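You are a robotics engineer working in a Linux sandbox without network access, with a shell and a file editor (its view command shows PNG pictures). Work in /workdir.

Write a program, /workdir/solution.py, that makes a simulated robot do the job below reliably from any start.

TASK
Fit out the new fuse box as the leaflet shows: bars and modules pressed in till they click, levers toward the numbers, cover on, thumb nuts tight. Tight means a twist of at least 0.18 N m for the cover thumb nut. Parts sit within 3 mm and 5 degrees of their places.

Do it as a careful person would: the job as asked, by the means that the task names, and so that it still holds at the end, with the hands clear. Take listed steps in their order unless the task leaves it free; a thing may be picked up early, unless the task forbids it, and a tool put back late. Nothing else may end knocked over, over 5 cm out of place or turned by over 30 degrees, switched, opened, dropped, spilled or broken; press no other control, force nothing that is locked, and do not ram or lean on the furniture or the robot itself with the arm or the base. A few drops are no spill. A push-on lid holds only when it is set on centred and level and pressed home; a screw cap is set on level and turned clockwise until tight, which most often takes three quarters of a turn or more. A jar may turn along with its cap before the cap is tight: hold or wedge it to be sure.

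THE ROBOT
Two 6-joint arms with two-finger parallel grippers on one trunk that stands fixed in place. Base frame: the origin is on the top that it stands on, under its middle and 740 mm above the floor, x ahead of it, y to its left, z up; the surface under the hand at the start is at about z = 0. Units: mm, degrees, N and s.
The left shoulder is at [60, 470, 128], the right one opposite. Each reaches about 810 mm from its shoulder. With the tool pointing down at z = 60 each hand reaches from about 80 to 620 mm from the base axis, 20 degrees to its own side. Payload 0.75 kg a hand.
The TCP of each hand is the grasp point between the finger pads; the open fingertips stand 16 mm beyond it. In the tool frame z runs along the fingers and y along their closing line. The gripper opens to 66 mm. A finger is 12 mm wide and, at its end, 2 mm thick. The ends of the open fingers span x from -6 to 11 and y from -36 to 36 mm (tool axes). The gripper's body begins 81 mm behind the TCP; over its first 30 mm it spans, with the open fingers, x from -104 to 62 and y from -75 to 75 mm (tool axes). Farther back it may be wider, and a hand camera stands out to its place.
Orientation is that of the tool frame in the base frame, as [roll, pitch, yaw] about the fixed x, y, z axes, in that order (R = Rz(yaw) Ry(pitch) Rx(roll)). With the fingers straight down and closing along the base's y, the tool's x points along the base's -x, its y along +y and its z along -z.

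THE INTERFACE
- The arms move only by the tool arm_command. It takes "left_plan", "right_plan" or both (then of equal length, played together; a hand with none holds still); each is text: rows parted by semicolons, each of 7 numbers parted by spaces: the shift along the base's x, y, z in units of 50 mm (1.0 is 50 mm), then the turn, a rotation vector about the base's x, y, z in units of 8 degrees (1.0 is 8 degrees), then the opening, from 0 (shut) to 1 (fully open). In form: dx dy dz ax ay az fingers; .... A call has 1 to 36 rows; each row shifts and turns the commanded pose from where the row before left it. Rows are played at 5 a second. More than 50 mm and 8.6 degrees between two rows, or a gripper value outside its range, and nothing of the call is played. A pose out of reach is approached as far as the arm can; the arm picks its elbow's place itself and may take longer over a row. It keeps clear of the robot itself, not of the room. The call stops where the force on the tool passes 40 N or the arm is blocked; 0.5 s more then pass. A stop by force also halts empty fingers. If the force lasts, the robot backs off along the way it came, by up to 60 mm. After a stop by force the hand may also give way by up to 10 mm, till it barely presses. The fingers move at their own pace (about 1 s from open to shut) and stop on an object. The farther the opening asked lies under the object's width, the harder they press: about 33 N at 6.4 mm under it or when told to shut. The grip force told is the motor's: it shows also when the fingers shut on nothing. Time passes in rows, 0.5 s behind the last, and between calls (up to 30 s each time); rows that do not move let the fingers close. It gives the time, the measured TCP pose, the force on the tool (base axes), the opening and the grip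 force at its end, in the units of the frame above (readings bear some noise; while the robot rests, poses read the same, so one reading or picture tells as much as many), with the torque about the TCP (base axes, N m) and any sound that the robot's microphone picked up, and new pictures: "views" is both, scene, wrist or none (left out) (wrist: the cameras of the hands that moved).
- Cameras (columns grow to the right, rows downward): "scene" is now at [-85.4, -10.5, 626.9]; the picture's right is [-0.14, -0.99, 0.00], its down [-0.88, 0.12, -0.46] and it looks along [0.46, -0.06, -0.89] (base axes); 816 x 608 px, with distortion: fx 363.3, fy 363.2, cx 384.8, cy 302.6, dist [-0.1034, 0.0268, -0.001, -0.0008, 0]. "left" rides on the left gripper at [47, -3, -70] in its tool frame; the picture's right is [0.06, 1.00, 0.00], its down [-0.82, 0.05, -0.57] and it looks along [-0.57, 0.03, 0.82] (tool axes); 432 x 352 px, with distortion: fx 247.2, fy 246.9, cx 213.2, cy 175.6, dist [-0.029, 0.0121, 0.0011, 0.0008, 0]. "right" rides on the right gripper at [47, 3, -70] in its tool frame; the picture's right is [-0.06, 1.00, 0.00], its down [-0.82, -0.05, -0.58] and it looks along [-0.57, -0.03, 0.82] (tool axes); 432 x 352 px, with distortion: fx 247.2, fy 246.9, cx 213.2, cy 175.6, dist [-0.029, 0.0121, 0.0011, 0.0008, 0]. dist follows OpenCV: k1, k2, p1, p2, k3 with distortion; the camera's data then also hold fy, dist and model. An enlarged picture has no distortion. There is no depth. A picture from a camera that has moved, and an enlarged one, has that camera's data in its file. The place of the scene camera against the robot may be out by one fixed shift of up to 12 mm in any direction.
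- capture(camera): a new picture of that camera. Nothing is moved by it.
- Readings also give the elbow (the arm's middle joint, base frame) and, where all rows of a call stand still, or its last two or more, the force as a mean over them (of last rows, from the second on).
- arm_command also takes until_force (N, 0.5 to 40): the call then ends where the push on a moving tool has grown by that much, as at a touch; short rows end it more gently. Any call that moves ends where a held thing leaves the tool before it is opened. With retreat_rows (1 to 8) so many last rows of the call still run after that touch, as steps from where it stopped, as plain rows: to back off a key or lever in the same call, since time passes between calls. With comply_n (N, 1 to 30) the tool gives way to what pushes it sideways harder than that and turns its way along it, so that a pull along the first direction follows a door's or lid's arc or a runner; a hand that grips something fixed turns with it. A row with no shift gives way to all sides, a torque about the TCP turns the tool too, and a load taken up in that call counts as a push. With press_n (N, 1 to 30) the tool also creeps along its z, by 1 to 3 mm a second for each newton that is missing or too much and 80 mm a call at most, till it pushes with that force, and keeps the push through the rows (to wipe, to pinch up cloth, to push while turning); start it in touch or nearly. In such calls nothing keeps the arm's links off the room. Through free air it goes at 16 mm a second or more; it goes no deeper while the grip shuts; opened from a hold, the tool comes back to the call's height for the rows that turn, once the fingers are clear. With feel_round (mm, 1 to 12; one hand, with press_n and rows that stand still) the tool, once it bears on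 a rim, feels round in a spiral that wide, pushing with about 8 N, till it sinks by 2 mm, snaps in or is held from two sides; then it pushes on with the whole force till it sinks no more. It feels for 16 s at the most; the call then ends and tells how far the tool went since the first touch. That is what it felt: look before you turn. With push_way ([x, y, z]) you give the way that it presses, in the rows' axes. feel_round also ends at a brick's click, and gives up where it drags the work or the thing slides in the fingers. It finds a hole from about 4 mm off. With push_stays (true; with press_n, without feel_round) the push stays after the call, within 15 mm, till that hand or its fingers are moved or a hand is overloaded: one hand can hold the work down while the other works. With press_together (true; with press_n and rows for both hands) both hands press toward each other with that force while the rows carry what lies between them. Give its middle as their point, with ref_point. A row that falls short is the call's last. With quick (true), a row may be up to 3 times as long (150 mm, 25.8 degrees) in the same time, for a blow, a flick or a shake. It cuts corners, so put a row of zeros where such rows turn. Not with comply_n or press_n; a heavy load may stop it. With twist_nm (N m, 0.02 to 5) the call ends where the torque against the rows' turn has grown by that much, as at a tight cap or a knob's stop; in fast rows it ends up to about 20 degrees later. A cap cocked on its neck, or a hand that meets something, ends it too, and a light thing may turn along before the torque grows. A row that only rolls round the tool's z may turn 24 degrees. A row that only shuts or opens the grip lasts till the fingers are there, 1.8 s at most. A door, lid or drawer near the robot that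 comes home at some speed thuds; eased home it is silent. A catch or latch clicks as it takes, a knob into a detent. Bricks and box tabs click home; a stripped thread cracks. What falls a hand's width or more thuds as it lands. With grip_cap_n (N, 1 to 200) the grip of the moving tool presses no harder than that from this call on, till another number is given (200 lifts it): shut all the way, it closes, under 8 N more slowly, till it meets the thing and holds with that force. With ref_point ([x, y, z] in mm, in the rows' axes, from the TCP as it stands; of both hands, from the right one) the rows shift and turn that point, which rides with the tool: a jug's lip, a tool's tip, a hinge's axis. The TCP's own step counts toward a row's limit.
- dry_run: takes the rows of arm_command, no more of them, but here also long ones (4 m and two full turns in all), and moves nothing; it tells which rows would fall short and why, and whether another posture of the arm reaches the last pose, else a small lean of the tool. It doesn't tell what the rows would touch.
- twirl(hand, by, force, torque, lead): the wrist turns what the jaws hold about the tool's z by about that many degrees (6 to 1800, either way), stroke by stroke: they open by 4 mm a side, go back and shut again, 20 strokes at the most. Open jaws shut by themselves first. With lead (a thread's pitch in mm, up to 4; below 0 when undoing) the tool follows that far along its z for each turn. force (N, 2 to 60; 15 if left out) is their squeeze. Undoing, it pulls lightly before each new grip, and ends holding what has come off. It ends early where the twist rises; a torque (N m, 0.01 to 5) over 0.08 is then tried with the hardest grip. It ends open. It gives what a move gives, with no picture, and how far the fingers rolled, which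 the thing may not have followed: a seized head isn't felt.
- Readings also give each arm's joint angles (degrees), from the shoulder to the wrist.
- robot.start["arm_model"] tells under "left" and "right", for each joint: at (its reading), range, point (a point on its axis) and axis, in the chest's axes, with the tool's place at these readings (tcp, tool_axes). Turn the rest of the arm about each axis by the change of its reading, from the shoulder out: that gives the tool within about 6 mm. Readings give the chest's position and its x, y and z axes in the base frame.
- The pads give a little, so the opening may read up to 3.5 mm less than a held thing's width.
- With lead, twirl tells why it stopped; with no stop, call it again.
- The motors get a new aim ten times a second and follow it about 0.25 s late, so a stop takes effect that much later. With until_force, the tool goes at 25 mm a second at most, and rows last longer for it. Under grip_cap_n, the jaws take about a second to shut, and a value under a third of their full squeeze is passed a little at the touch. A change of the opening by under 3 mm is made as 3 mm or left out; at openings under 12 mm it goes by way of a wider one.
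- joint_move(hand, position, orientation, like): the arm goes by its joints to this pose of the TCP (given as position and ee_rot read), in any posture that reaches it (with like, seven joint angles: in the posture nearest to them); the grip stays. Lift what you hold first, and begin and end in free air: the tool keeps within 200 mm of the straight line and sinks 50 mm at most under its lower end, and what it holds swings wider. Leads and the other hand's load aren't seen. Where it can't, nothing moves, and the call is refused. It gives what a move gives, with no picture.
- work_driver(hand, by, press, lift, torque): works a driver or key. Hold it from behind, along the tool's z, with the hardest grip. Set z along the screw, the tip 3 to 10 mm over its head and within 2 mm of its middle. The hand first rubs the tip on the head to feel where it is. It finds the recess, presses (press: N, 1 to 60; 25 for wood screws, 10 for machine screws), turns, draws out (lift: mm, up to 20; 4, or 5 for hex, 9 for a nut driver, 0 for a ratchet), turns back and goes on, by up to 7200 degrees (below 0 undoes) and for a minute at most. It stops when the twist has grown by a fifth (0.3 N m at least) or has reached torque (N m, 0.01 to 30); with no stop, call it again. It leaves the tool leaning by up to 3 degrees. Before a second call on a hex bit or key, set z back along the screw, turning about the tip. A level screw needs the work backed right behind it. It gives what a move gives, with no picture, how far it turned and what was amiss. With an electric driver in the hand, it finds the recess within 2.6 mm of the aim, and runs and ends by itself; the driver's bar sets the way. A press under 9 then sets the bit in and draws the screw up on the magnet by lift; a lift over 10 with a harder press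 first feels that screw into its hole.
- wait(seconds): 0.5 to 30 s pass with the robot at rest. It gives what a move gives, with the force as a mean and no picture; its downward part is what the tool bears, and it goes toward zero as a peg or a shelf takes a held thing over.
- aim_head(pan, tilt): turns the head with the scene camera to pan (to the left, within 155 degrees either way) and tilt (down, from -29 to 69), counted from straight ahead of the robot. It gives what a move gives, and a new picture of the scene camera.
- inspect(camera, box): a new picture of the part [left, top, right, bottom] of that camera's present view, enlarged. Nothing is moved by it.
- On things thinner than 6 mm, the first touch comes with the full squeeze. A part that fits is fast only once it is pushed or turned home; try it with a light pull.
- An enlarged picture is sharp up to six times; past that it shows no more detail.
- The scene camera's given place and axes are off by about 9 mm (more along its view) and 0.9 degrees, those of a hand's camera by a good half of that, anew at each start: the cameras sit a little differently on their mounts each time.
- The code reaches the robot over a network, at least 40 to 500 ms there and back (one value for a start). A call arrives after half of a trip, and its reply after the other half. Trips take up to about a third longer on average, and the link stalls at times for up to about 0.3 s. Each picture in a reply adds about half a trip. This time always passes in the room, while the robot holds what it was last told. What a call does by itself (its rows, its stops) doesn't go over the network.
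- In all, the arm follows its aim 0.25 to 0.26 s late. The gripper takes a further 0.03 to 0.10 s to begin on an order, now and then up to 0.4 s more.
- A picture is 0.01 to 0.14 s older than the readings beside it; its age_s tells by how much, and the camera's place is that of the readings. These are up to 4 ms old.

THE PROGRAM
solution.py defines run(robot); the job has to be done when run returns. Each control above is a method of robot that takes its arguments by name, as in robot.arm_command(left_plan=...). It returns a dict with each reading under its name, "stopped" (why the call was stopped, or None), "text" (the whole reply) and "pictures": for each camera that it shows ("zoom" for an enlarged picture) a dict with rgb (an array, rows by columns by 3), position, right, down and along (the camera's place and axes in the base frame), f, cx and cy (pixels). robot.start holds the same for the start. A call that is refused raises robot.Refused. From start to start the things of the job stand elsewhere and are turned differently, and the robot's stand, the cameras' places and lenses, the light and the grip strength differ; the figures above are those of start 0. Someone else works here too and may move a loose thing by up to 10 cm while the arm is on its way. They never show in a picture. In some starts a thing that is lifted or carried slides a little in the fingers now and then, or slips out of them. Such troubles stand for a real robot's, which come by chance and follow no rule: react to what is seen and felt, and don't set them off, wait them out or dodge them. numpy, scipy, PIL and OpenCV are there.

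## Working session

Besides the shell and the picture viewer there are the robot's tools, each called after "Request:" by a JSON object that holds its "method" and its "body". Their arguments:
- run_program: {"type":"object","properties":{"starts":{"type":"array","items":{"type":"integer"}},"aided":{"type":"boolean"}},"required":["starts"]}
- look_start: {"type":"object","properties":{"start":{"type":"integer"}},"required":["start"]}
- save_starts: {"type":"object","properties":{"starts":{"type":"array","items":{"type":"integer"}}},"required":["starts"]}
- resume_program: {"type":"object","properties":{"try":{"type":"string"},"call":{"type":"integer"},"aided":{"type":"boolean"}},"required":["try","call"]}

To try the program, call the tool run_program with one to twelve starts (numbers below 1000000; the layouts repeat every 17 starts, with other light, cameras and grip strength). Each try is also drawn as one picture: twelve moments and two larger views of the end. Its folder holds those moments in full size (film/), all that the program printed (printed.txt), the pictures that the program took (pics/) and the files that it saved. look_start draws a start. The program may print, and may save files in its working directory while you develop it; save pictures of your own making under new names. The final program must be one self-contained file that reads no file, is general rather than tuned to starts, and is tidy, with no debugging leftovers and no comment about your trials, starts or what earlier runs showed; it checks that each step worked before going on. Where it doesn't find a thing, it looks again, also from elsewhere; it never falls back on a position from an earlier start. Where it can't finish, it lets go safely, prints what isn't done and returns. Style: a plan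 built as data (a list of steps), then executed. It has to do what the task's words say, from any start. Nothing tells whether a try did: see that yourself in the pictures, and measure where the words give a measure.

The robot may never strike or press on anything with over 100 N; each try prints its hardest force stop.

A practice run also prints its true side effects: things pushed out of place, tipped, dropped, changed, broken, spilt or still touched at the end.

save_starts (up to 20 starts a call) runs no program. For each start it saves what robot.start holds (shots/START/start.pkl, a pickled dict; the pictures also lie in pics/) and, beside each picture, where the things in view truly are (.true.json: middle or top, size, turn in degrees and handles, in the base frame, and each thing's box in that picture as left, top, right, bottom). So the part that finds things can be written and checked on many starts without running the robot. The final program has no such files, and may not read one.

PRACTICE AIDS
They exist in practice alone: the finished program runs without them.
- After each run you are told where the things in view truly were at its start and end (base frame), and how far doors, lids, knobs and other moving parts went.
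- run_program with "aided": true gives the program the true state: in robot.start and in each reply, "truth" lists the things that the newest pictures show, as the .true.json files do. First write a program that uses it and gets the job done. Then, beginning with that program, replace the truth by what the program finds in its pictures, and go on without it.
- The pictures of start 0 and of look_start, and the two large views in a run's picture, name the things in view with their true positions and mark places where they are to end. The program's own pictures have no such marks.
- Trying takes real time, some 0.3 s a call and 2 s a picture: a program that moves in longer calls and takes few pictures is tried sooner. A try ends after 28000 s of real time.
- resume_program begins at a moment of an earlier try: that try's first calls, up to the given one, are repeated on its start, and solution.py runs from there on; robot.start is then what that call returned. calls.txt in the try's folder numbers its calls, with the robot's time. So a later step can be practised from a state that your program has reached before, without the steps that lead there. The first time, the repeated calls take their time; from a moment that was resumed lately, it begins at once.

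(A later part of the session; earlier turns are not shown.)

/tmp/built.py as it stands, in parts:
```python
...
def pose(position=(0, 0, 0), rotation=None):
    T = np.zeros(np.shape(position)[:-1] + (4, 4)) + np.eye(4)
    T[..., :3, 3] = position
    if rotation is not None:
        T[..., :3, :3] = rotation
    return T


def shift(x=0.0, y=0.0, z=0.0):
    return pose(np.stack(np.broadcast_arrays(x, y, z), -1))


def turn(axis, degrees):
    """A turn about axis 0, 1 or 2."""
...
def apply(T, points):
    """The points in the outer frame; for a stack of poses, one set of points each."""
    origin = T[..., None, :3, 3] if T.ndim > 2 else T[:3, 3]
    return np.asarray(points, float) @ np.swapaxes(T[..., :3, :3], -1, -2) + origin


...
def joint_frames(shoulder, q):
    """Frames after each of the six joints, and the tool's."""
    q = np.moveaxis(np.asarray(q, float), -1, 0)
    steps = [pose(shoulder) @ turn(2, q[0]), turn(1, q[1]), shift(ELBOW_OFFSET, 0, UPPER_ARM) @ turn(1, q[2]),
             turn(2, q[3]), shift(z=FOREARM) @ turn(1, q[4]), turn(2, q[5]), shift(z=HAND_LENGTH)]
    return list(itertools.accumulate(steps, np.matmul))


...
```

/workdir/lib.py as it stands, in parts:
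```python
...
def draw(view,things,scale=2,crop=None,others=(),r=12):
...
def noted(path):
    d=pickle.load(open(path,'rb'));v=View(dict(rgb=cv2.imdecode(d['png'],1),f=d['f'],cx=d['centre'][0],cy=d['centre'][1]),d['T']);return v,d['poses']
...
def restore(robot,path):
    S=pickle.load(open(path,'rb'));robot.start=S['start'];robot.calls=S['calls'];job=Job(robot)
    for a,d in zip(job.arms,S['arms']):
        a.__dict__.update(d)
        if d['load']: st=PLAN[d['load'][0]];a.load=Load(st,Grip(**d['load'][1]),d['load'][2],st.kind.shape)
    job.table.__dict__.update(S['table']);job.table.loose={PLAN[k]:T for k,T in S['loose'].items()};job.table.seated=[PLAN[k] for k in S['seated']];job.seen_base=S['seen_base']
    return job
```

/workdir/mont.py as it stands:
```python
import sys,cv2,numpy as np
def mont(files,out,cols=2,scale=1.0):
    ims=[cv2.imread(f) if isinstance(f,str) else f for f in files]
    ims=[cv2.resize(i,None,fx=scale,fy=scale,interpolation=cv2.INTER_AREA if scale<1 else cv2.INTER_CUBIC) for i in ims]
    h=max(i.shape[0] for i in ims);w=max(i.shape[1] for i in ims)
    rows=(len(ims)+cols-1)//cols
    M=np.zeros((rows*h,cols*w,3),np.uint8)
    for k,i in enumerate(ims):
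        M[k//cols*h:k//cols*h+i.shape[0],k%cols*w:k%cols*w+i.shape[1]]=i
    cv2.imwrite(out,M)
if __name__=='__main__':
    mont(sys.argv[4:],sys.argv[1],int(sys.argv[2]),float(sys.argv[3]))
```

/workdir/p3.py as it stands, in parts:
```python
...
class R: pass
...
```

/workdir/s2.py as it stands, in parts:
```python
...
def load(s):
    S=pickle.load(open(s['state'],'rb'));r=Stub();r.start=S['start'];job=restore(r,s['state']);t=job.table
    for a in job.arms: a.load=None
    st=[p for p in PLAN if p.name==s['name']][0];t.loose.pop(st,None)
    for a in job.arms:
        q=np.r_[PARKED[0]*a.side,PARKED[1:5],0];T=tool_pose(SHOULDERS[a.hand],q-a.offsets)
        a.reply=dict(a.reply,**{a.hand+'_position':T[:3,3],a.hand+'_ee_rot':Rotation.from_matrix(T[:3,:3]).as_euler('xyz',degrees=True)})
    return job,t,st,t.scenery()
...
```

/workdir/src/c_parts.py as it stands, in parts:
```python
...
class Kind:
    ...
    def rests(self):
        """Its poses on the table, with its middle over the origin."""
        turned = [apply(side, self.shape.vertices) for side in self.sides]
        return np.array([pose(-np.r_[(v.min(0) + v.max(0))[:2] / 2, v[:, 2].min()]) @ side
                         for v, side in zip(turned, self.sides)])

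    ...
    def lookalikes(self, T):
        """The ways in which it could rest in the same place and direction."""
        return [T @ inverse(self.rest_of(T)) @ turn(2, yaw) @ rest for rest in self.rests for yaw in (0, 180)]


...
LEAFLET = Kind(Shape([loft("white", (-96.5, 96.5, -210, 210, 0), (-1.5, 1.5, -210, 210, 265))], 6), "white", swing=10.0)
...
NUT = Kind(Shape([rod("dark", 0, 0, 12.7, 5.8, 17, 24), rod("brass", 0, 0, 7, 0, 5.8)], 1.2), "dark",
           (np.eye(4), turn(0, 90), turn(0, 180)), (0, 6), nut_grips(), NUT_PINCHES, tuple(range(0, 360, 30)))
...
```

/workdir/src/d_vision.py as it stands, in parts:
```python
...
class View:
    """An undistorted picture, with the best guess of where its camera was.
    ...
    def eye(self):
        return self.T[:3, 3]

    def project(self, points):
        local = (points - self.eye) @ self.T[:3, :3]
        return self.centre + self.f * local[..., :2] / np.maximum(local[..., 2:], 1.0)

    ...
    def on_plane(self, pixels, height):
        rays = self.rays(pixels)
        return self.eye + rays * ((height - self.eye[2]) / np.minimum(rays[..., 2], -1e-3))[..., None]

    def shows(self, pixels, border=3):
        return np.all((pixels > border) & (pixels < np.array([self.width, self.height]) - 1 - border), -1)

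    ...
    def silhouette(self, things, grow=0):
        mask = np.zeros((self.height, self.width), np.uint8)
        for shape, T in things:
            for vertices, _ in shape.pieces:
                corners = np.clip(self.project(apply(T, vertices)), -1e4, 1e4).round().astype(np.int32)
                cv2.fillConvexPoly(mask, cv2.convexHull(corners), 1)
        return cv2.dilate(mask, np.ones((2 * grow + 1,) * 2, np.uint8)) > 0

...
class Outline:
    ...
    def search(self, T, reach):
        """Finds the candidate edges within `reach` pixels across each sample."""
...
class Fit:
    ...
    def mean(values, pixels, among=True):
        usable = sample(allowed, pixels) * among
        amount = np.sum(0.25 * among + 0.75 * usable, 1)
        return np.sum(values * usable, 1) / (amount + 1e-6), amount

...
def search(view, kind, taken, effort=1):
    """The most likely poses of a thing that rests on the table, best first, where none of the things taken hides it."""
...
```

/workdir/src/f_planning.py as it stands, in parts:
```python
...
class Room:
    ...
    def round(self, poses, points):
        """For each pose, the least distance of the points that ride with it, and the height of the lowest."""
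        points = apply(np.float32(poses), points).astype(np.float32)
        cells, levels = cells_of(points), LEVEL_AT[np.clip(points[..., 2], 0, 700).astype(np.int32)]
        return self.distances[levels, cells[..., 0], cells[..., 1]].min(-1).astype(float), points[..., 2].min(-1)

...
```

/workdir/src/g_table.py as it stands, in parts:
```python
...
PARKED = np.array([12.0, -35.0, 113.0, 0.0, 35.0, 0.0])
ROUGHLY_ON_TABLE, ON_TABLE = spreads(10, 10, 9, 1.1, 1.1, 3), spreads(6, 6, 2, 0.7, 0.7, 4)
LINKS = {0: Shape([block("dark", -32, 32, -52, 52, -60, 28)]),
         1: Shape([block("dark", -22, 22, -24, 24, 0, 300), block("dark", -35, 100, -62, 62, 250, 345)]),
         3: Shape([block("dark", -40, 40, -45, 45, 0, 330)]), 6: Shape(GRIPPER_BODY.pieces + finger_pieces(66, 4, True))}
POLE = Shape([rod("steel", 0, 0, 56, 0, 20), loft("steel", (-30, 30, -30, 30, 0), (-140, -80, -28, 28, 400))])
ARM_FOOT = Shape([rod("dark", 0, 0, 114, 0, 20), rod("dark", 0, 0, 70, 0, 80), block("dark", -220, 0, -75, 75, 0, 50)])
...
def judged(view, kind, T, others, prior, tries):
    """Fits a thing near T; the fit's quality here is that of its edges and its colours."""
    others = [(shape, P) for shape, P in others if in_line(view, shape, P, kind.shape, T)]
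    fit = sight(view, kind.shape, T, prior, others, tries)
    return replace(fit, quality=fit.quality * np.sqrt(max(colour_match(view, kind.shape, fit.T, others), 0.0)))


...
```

View /workdir/view/m.png

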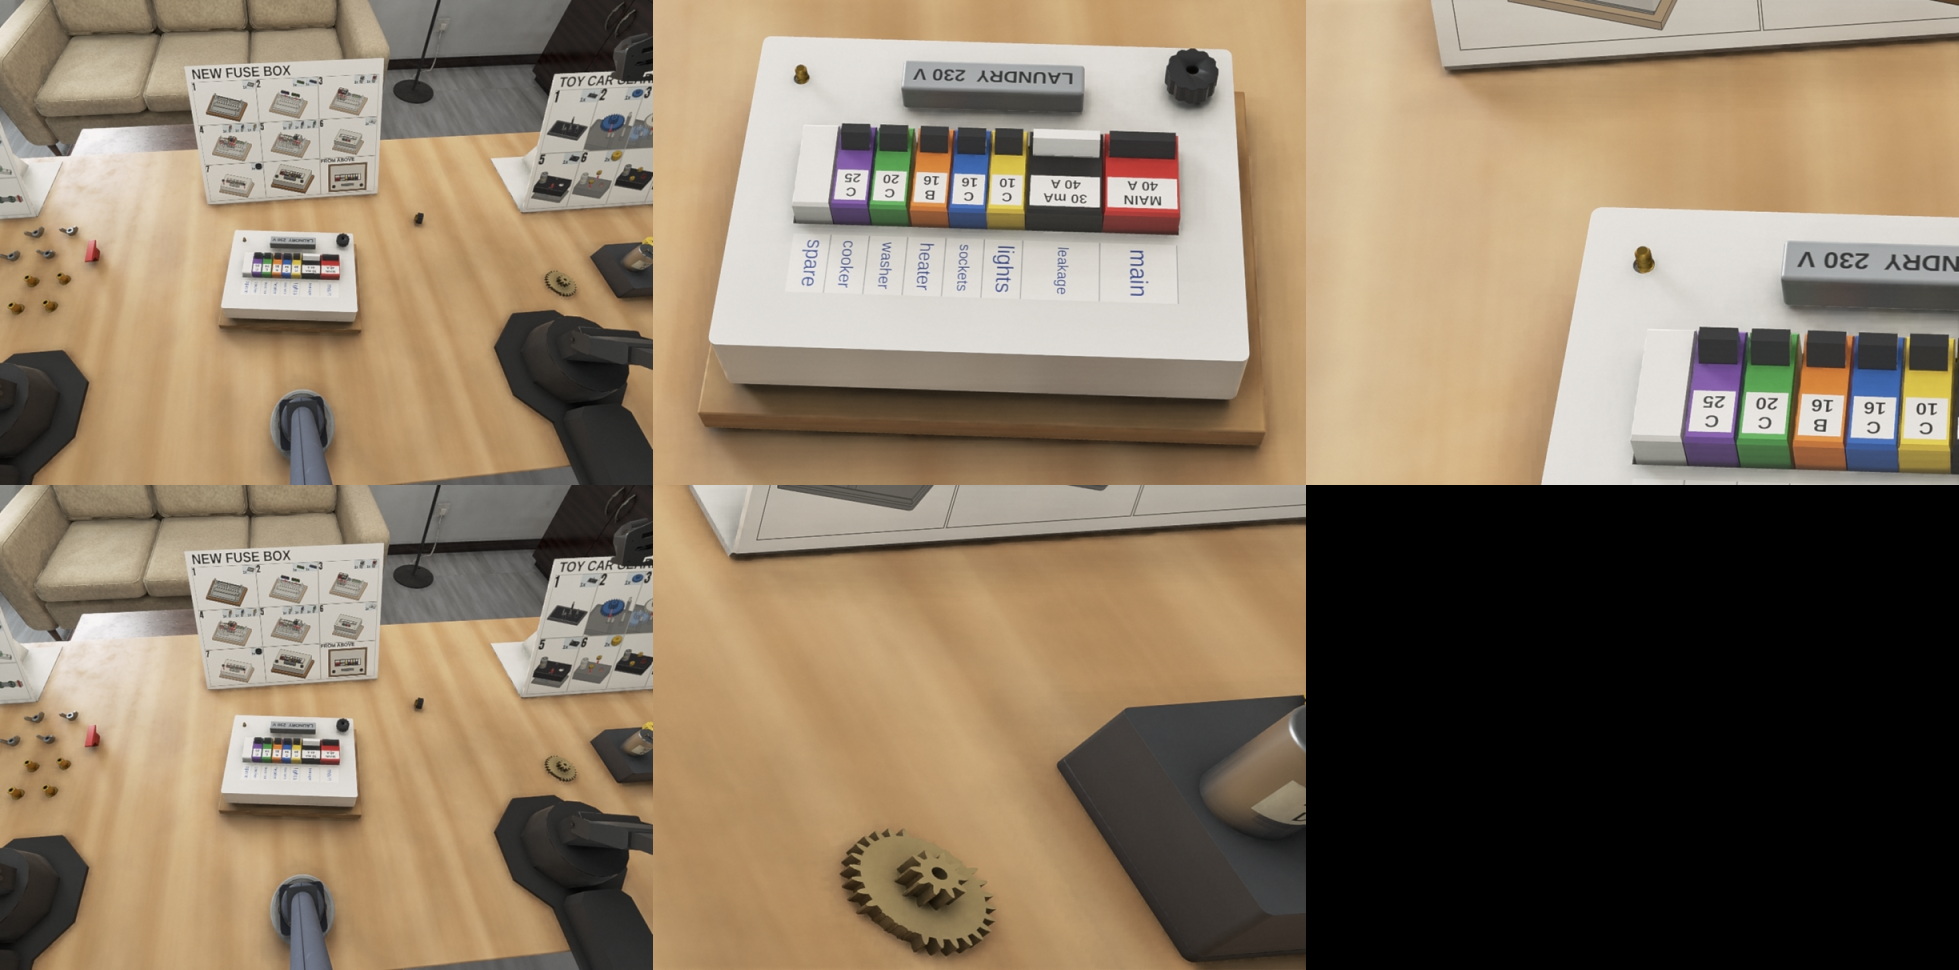

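```bash
cd /workdir; cat > rp.py <<'EOF'
"""dev: pictures of a run"""
from lib import *
import json
def pic(run,n):
    d=json.load(open(f'/workdir/runs/{run}/pics/{n:03d}_zoom.json'));d['rgb']=cv2.imread(f'/workdir/runs/{run}/pics/{n:03d}_zoom.png')[:,:,::-1].copy();return d
def numbers(run): return sorted(int(os.path.basename(f).split('_')[0]) for f in glob.glob(f'/workdir/runs/{run}/pics/*_zoom.json'))
def scene_list(run,lo=0,hi=10**9):
    for n in numbers(run):
        if lo<=n<=hi:
            d=json.load(open(f'/workdir/runs/{run}/pics/{n:03d}_zoom.json'))
            if d['position'][2]>550:
                v=View(pic(run,n));print(n,'f %.0f'%v.f,v.on_plane(np.array([408,303.]),0)[:2].round())
if __name__=='__main__': scene_list(sys.argv[1],*map(int,sys.argv[2:]))
EOF
python rp.py 034_start113 930 1195 | tr '\n' ';'
```

```text
977 f 433 [ 363. -100.];978 f 1724 [272. -10.];979 f 2381 [ 367. -137.];980 f 433 [ 363. -100.];982 f 2360 [455.  29.];983 f 2047 [ 267. -629.];984 f 2049 [ 283. -638.];985 f 2050 [ 289. -641.];986 f 2049 [ 283. -638.];987 f 2047 [ 266. -628.];988 f 2050 [ 289. -641.];989 f 2047 [ 267. -629.];990 f 2049 [ 282. -637.];991 f 2050 [ 289. -641.];992 f 2051 [ 292. -642.];993 f 2138 [378. 447.];994 f 2047 [ 267. -629.];995 f 2049 [ 283. -638.];996 f 2050 [ 289. -641.];997 f 2051 [ 292. -642.];998 f 2138 [379. 447.];999 f 1512 [ 338. -126.];1000 f 1644 [252. -25.];1027 f 433 [ 363. -100.];1028 f 1726 [270.  -9.];1029 f 2381 [ 367. -137.];1031 f 433 [ 363. -100.];1032 f 2311 [ 405. -325.];1033 f 2360 [455.  29.];1034 f 2047 [ 266. -628.];1035 f 2051 [ 293. -643.];1036 f 1904 [445.  19.];1037 f 1656 [ 405. -338.];1038 f 1644 [252. -25.];1192 f 433 [ 363. -100.];1193 f 1716 [271.  -9.];1194 f 2360 [398.  88.];1195 f 433 [ 363. -100.];
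```

```bash
cd /workdir; cat > /tmp/t1.py <<'EOF'
from rp import *
run='034_start113'
ims=[]
for n in (983,1032,1033,1034,1035,1037,1196):
    v=View(pic(run,n))
    fits=[judged(v,NUT,T,[],ON_TABLE,1) for T in search(v,NUT,[],1)]
    print(n,[(round(f.quality,2),f.T[:3,3].round(),round(f.T[2,2],1)) for f in fits])
    f=max(fits,key=lambda f:f.quality);ims.append(draw(v,[(NUT.shape,f.T)],2,crop=120))
mont([cv2.resize(i,(400,400)) for i in ims],'view/m.png',4,1)
EOF
python /tmp/t1.py
```

```text
983 [(np.float64(0.15), array([ 256., -670.,   -0.]), np.float64(1.0)), (np.float64(0.12), array([ 172., -669.,   -0.]), np.float64(1.0)), (np.float64(0.14), array([ 272., -702.,    0.]), np.float64(1.0)), (np.float64(0.08), array([ 279., -755.,   13.]), np.float64(-0.0))]
1032 [(np.float64(0.46), array([ 405., -311.,   12.]), np.float64(0.0)), (np.float64(0.36), array([ 401., -309.,   14.]), np.float64(0.0)), (np.float64(0.12), array([ 400., -321.,   -2.]), np.float64(1.0)), (np.float64(0.11), array([ 398., -320.,    1.]), np.float64(1.0))]
1033 [(np.float64(0.5), array([445.,  27.,  -2.]), np.float64(1.0)), (np.float64(0.47), array([445.,  27.,  -2.]), np.float64(1.0)), (np.float64(0.49), array([447.,  27.,  -4.]), np.float64(1.0)), (np.float64(0.13), array([443.,  12.,  13.]), np.float64(-0.0))]
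1034 [(np.float64(0.15), array([ 256., -670.,   -0.]), np.float64(1.0)), (np.float64(0.09), array([ 171., -669.,    1.]), np.float64(1.0)), (np.float64(0.12), array([ 272., -702.,    0.]), np.float64(1.0)), (np.float64(0.17), array([ 276., -709.,   14.]), np.float64(0.0))]
1035 [(np.float64(0.14), array([ 256., -670.,    0.]), np.float64(1.0)), (np.float64(0.14), array([ 173., -671.,   -0.]), np.float64(1.0)), (np.float64(0.13), array([ 273., -702.,   -0.]), np.float64(1.0)), (np.float64(0.16), array([ 263., -683.,   11.]), np.float64(-0.0))]
1037 [(np.float64(0.47), array([ 405., -312.,   11.]), np.float64(0.0)), (np.float64(0.11), array([ 400., -318.,   -0.]), np.float64(1.0)), (np.float64(0.14), array([ 399., -315.,    1.]), np.float64(1.0)), (np.float64(0.14), array([ 401., -317.,   -1.]), np.float64(1.0))]
1196 [(np.float64(0.14), array([ 256., -670.,   -0.]), np.float64(1.0)), (np.float64(0.1), array([ 274., -705.,    0.]), np.float64(1.0)), (np.float64(0.09), array([ 173., -669.,   -0.]), np.float64(1.0)), (np.float64(0.14), array([ 262., -682.,   11.]), np.float64(-0.0))]
```

View /workdir/view/m.png

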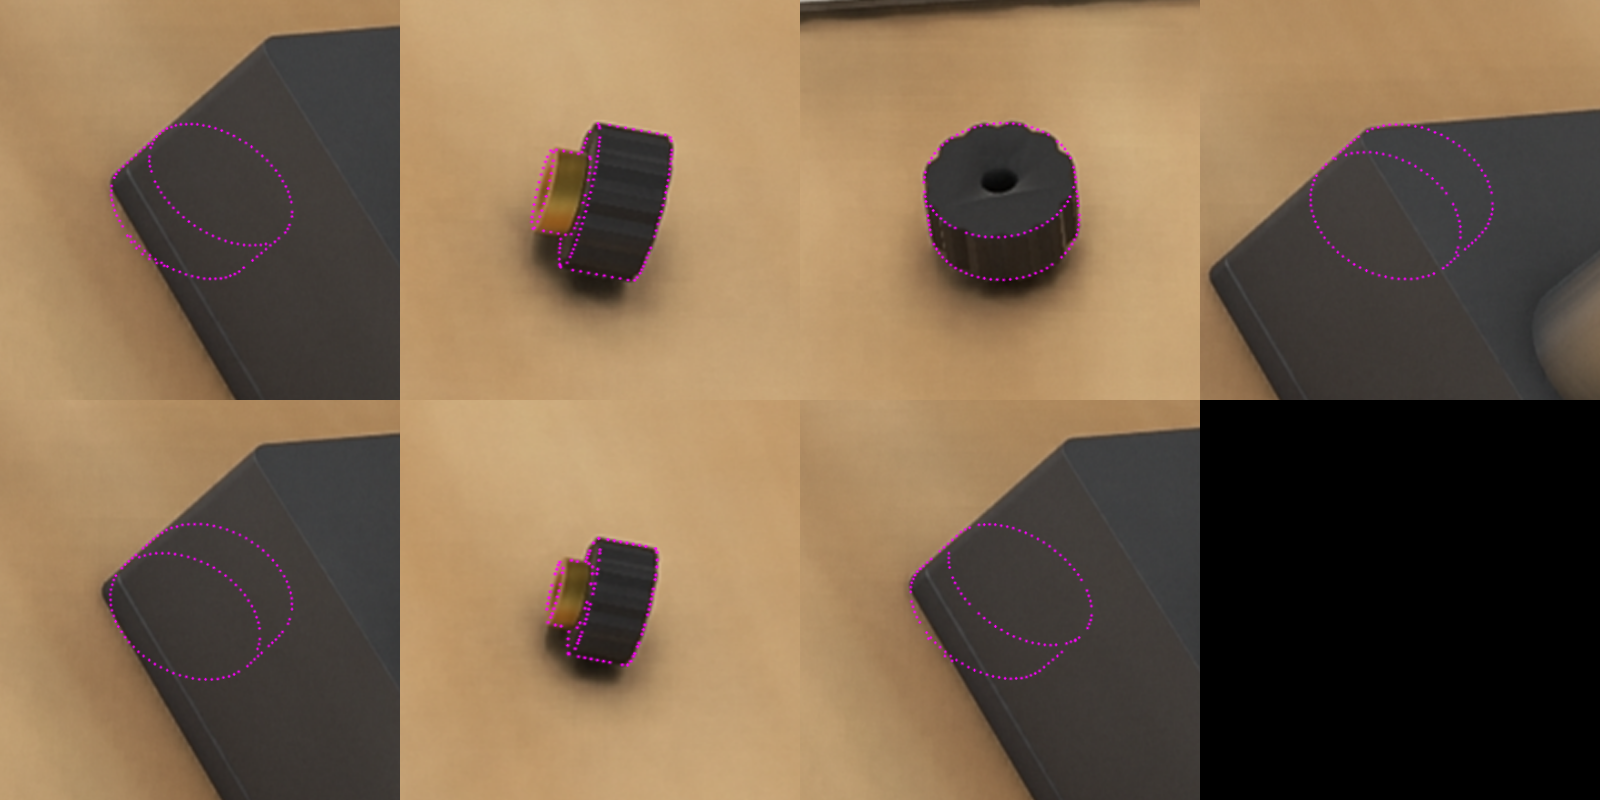

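```bash
cd /workdir; cat > /tmp/t1.py <<'EOF'
from rp import *
from p3 import R
run='034_start113'
r=R();r.Refused=Exception;job=restore(r,'runs/033_start92/state_11.pkl');t=job.table
t.leaflets=[shift(596,-18),shift(509,-675)]
sc=[(LEAFLET.shape, T) for T in t.leaflets] + [(POLE, np.eye(4))]
for arm in job.arms:
    frames = joint_frames(arm.shoulder, np.r_[12*arm.side,PARKED[1:]])
    sc += [(ARM_FOOT, shift(*arm.shoulder[:2]))] + [(shape, frames[index]) for index, shape in LINKS.items()]
ims=[]
for n in (983,993,1034,1035,1196):
    v=View(pic(run,n))
    fits=[judged(v,NUT,T,sc,ON_TABLE,1) for T in search(v,NUT,sc,2)]
    print(n,[(round(f.quality,2),f.T[:3,3].round(),round(f.T[2,2],1)) for f in fits])
    f=max(fits,key=lambda f:f.quality);im=draw(v,[(NUT.shape,f.T)],1,others=sc);im[v.silhouette(sc)]//=2;ims.append(im)
v=View(pic(run,1195));im=v.rgb[:,:,::-1].copy();im[v.silhouette(sc)]//=2;ims.append(im)
mont(ims,'view/m.png',3,0.8)
EOF
python /tmp/t1.py
```

```text
983 [(np.float64(0.14), array([ 257., -671.,    0.]), np.float64(1.0)), (np.float64(0.12), array([ 172., -669.,   -0.]), np.float64(1.0)), (np.float64(0.08), array([ 280., -757.,   13.]), np.float64(0.0)), (np.float64(0.13), array([ 272., -701.,    0.]), np.float64(1.0)), (np.float64(0.14), array([ 258., -673.,   -2.]), np.float64(1.0)), (np.float64(0.14), array([ 272., -700.,    1.]), np.float64(1.0)), (np.float64(0.09), array([ 279., -755.,   14.]), np.float64(0.0)), (np.float64(0.17), array([ 271., -752.,   15.]), np.float64(0.0))]
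993 [(np.float64(0.09), array([379., 497.,   0.]), np.float64(1.0)), (np.float64(0.09), array([381., 499.,  -2.]), np.float64(1.0)), (np.float64(0.09), array([446., 540.,  -0.]), np.float64(1.0)), (np.float64(0.09), array([384., 508.,  11.]), np.float64(0.0)), (np.float64(0.09), array([446., 539.,   0.]), np.float64(1.0)), (np.float64(0.09), array([452., 557.,  11.]), np.float64(-0.0)), (np.float64(0.1), array([388., 577.,   1.]), np.float64(1.0)), (np.float64(0.09), array([452., 557.,  11.]), np.float64(-0.0))]
1034 [(np.float64(0.16), array([ 256., -670.,   -0.]), np.float64(1.0)), (np.float64(0.09), array([ 173., -667.,    0.]), np.float64(1.0)), (np.float64(0.13), array([ 273., -702.,    0.]), np.float64(1.0)), (np.float64(0.14), array([ 257., -671.,   -1.]), np.float64(1.0)), (np.float64(0.11), array([ 282., -756.,   11.]), np.float64(-0.0)), (np.float64(0.07), array([ 273., -741.,    1.]), np.float64(1.0)), (np.float64(0.13), array([ 257., -672.,   -2.]), np.float64(1.0)), (np.float64(0.18), array([ 263., -683.,   11.]), np.float64(-0.0))]
1035 [(np.float64(0.15), array([ 257., -672.,   -0.]), np.float64(1.0)), (np.float64(0.13), array([ 256., -670.,    0.]), np.float64(1.0)), (np.float64(0.13), array([ 272., -702.,    0.]), np.float64(1.0)), (np.float64(0.09), array([ 277., -756.,   13.]), np.float64(0.0)), (np.float64(0.13), array([ 173., -670.,   -0.]), np.float64(1.0)), (np.float64(0.15), array([ 257., -672.,   -1.]), np.float64(1.0)), (np.float64(0.07), array([ 278., -716.,   12.]), np.float64(0.0)), (np.float64(0.1), array([ 276., -743.,    0.]), np.float64(1.0))]
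1196 [(np.float64(0.13), array([ 256., -670.,    0.]), np.float64(1.0)), (np.float64(0.15), array([ 261., -680.,   12.]), np.float64(0.0)), (np.float64(0.09), array([ 277., -717.,   14.]), np.float64(0.0)), (np.float64(0.1), array([ 277., -754.,   12.]), np.float64(0.0)), (np.float64(0.1), array([ 283., -757.,   12.]), np.float64(-0.0)), (np.float64(0.13), array([ 257., -672.,   -2.]), np.float64(1.0)), (np.float64(0.09), array([ 279., -716.,   12.]), np.float64(0.0)), (np.float64(0.1), array([ 276., -743.,    1.]), np.float64(1.0))]
```

View /workdir/view/m.png

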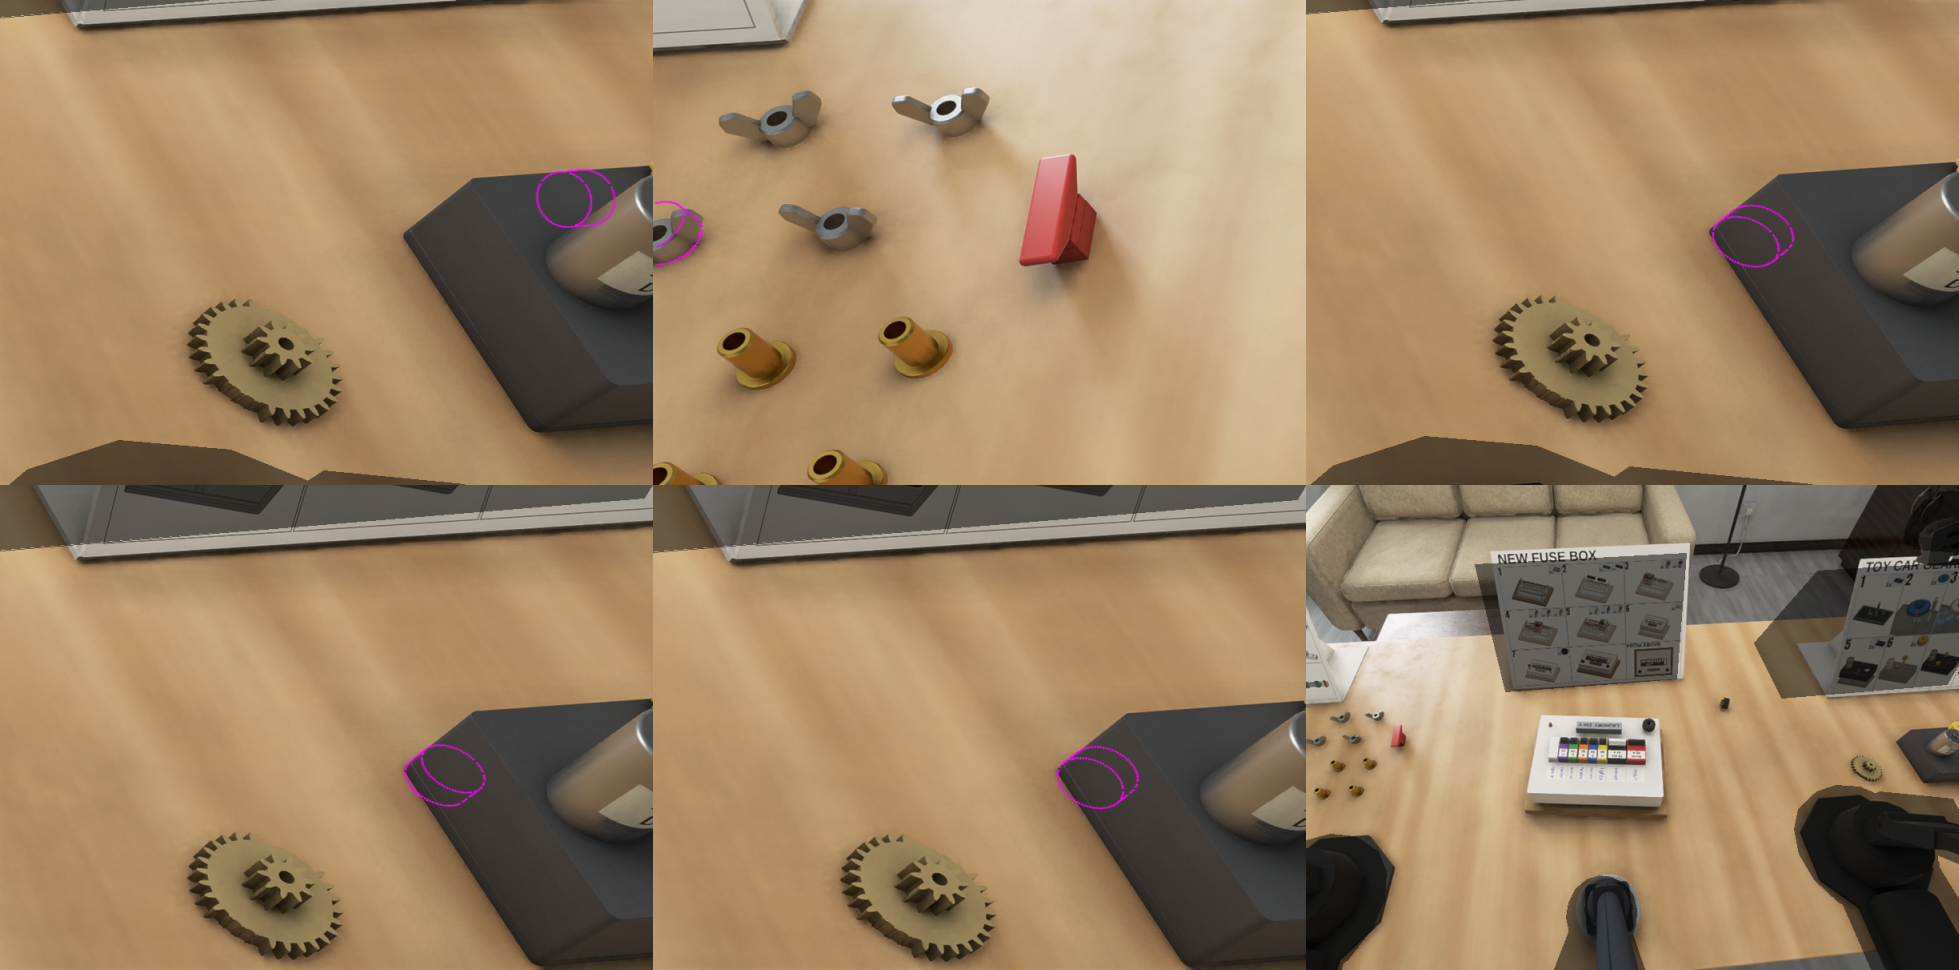

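```bash
cd /workdir; cat > /tmp/t2.py <<'EOF'
exec(open('/tmp/t1.py').read().split('ims=[]')[0])
full=View(pic(run,1031));z=View(pic(run,1196));res=[]
for rep in range(4):
  for T in search(full,NUT,sc,3):
    if T[1,3]<-600:
        f=judged(z,NUT,T,sc,ON_TABLE,1)
        for P in NUT.lookalikes(f.T): res.append(judged(z,NUT,P,sc,ON_TABLE,1))
        res.append(f)
res.sort(key=lambda f:-f.quality)
for f in res[:6]: print(round(f.quality,2),f.T[:3,3].round(),f.T[2,2].round(1),z.shows(z.project(apply(f.T,NUT.shape.vertices))).mean().round(2))
mont([draw(z,[(NUT.shape,res[0].T)],1,others=sc,r=24)],'view/m.png',1,1)
EOF
python /tmp/t2.py
```

```text
0.25 [ 274. -665.   13.] 0.0 1.0
0.2 [ 287. -691.   12.] -0.0 1.0
0.18 [ 254. -675.   13.] 0.0 1.0
0.18 [ 265. -697.   11.] 0.0 1.0
0.17 [ 270. -750.   16.] 0.0 1.0
0.17 [ 270. -754.   15.] 0.0 1.0
```

View /workdir/view/m.png

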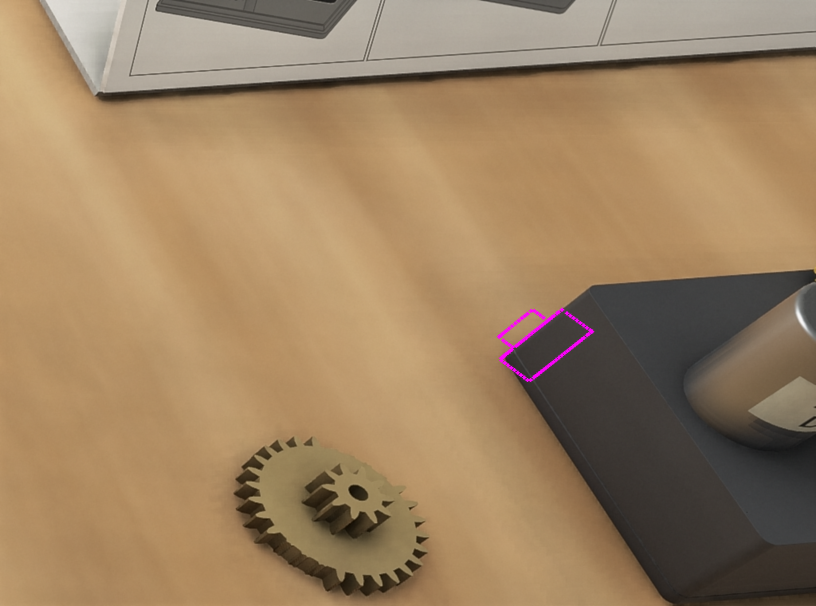

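```bash
cd /workdir; python rp.py 034_start113 1192 1230 | tr '\n' ';'; cat > /tmp/t2.py <<'EOF'
exec(open('/tmp/t1.py').read().split('ims=[]')[0])
z=View(pic(run,1196));res=[]
for col in range(450,900,30):
  for k in range(14):
    T=pose(z.on_plane(np.array([col,303.]),9)*(1,1,0))@turn(2,30*k)@NUT.rests[0 if k==12 else 2 if k==13 else 1]
    res.append(judged(z,NUT,T,sc,ON_TABLE,1))
res.sort(key=lambda f:-f.quality)
for f in res[:6]: print(round(f.quality,2),f.T[:3,3].round(),f.T[2,2].round(1),z.shows(z.project(apply(f.T,NUT.shape.vertices))).mean().round(2))
mont([draw(z,[(NUT.shape,res[0].T)],1,others=sc,r=24)],'view/m.png',1,1)
EOF
python /tmp/t2.py
```

```text
1192 f 433 [ 363. -100.];1193 f 1716 [271.  -9.];1194 f 2360 [398.  88.];1195 f 433 [ 363. -100.];1196 f 2051 [ 294. -644.];1197 f 433 [ 363. -100.];1198 f 1716 [271.  -9.];1199 f 2360 [398.  88.];1200 f 433 [ 363. -100.];1201 f 2051 [ 294. -644.];1202 f 433 [ 363. -100.];1203 f 1716 [271.  -9.];1204 f 2360 [398.  88.];1205 f 433 [ 363. -100.];1206 f 2051 [ 293. -643.];1207 f 433 [ 363. -100.];1208 f 1716 [271.  -9.];1209 f 2360 [398.  88.];1210 f 433 [ 363. -100.];1211 f 2050 [ 291. -642.];1212 f 433 [ 363. -100.];1213 f 1716 [271.  -9.];1214 f 2360 [398.  88.];1215 f 433 [ 363. -100.];1216 f 2050 [ 291. -642.];1217 f 433 [ 363. -100.];1218 f 1716 [271.  -9.];1219 f 2360 [398.  88.];1220 f 433 [ 363. -100.];1221 f 2050 [ 291. -642.];1222 f 433 [ 363. -100.];1223 f 1716 [271.  -9.];1224 f 2360 [398.  88.];1225 f 433 [ 363. -100.];1226 f 2050 [ 291. -642.];0.71 [ 264. -783.   12.] -0.0 0.09
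0.48 [ 266. -802.   13.] 0.0 0.09
0.46 [ 278. -795.   12.] 0.0 0.12
0.42 [ 270. -803.   13.] -0.0 0.1
0.38 [ 268. -793.   -0.] 1.0 0.14
0.32 [ 263. -786.   12.] -0.0 0.14
```

```bash
cd /workdir; cat > /tmp/t3.py <<'EOF'
from lib import *
c=[]
for f in glob.glob('runs/033_start*/n0*.pkl'):
    n=int(f[-8:-4])
    if n<60 or n%3: continue
    d=pickle.load(open(f,'rb'));T=d['T']
    if T[2,3]>520: continue
    P=np.array([[0,0,20.],[-55,0,200],[-80,0,290]]);l=(P-T[:3,3])@T[:3,:3]
    if l[:,2].min()<60: continue
    uv=d['centre']+d['f']*l[:,:2]/l[:,2:]
    if (uv>0).all() and (uv<[432,349]).all(): c.append((abs(T[1,3])/np.hypot(*T[:2,3]),f))
c.sort(reverse=True);print(len(c),c[:3])
ims=[]
for _,f in c[::max(1,len(c)//12)][:6]:
    v,_=noted(f);ims.append(draw(v,[(POLE,np.eye(4))],1.5))
mont(ims,'view/m.png',3,1)
EOF
python /tmp/t3.py
```

```text
1 [(np.float64(0.6444354320187963), 'runs/033_start92/n0237.pkl')]
```

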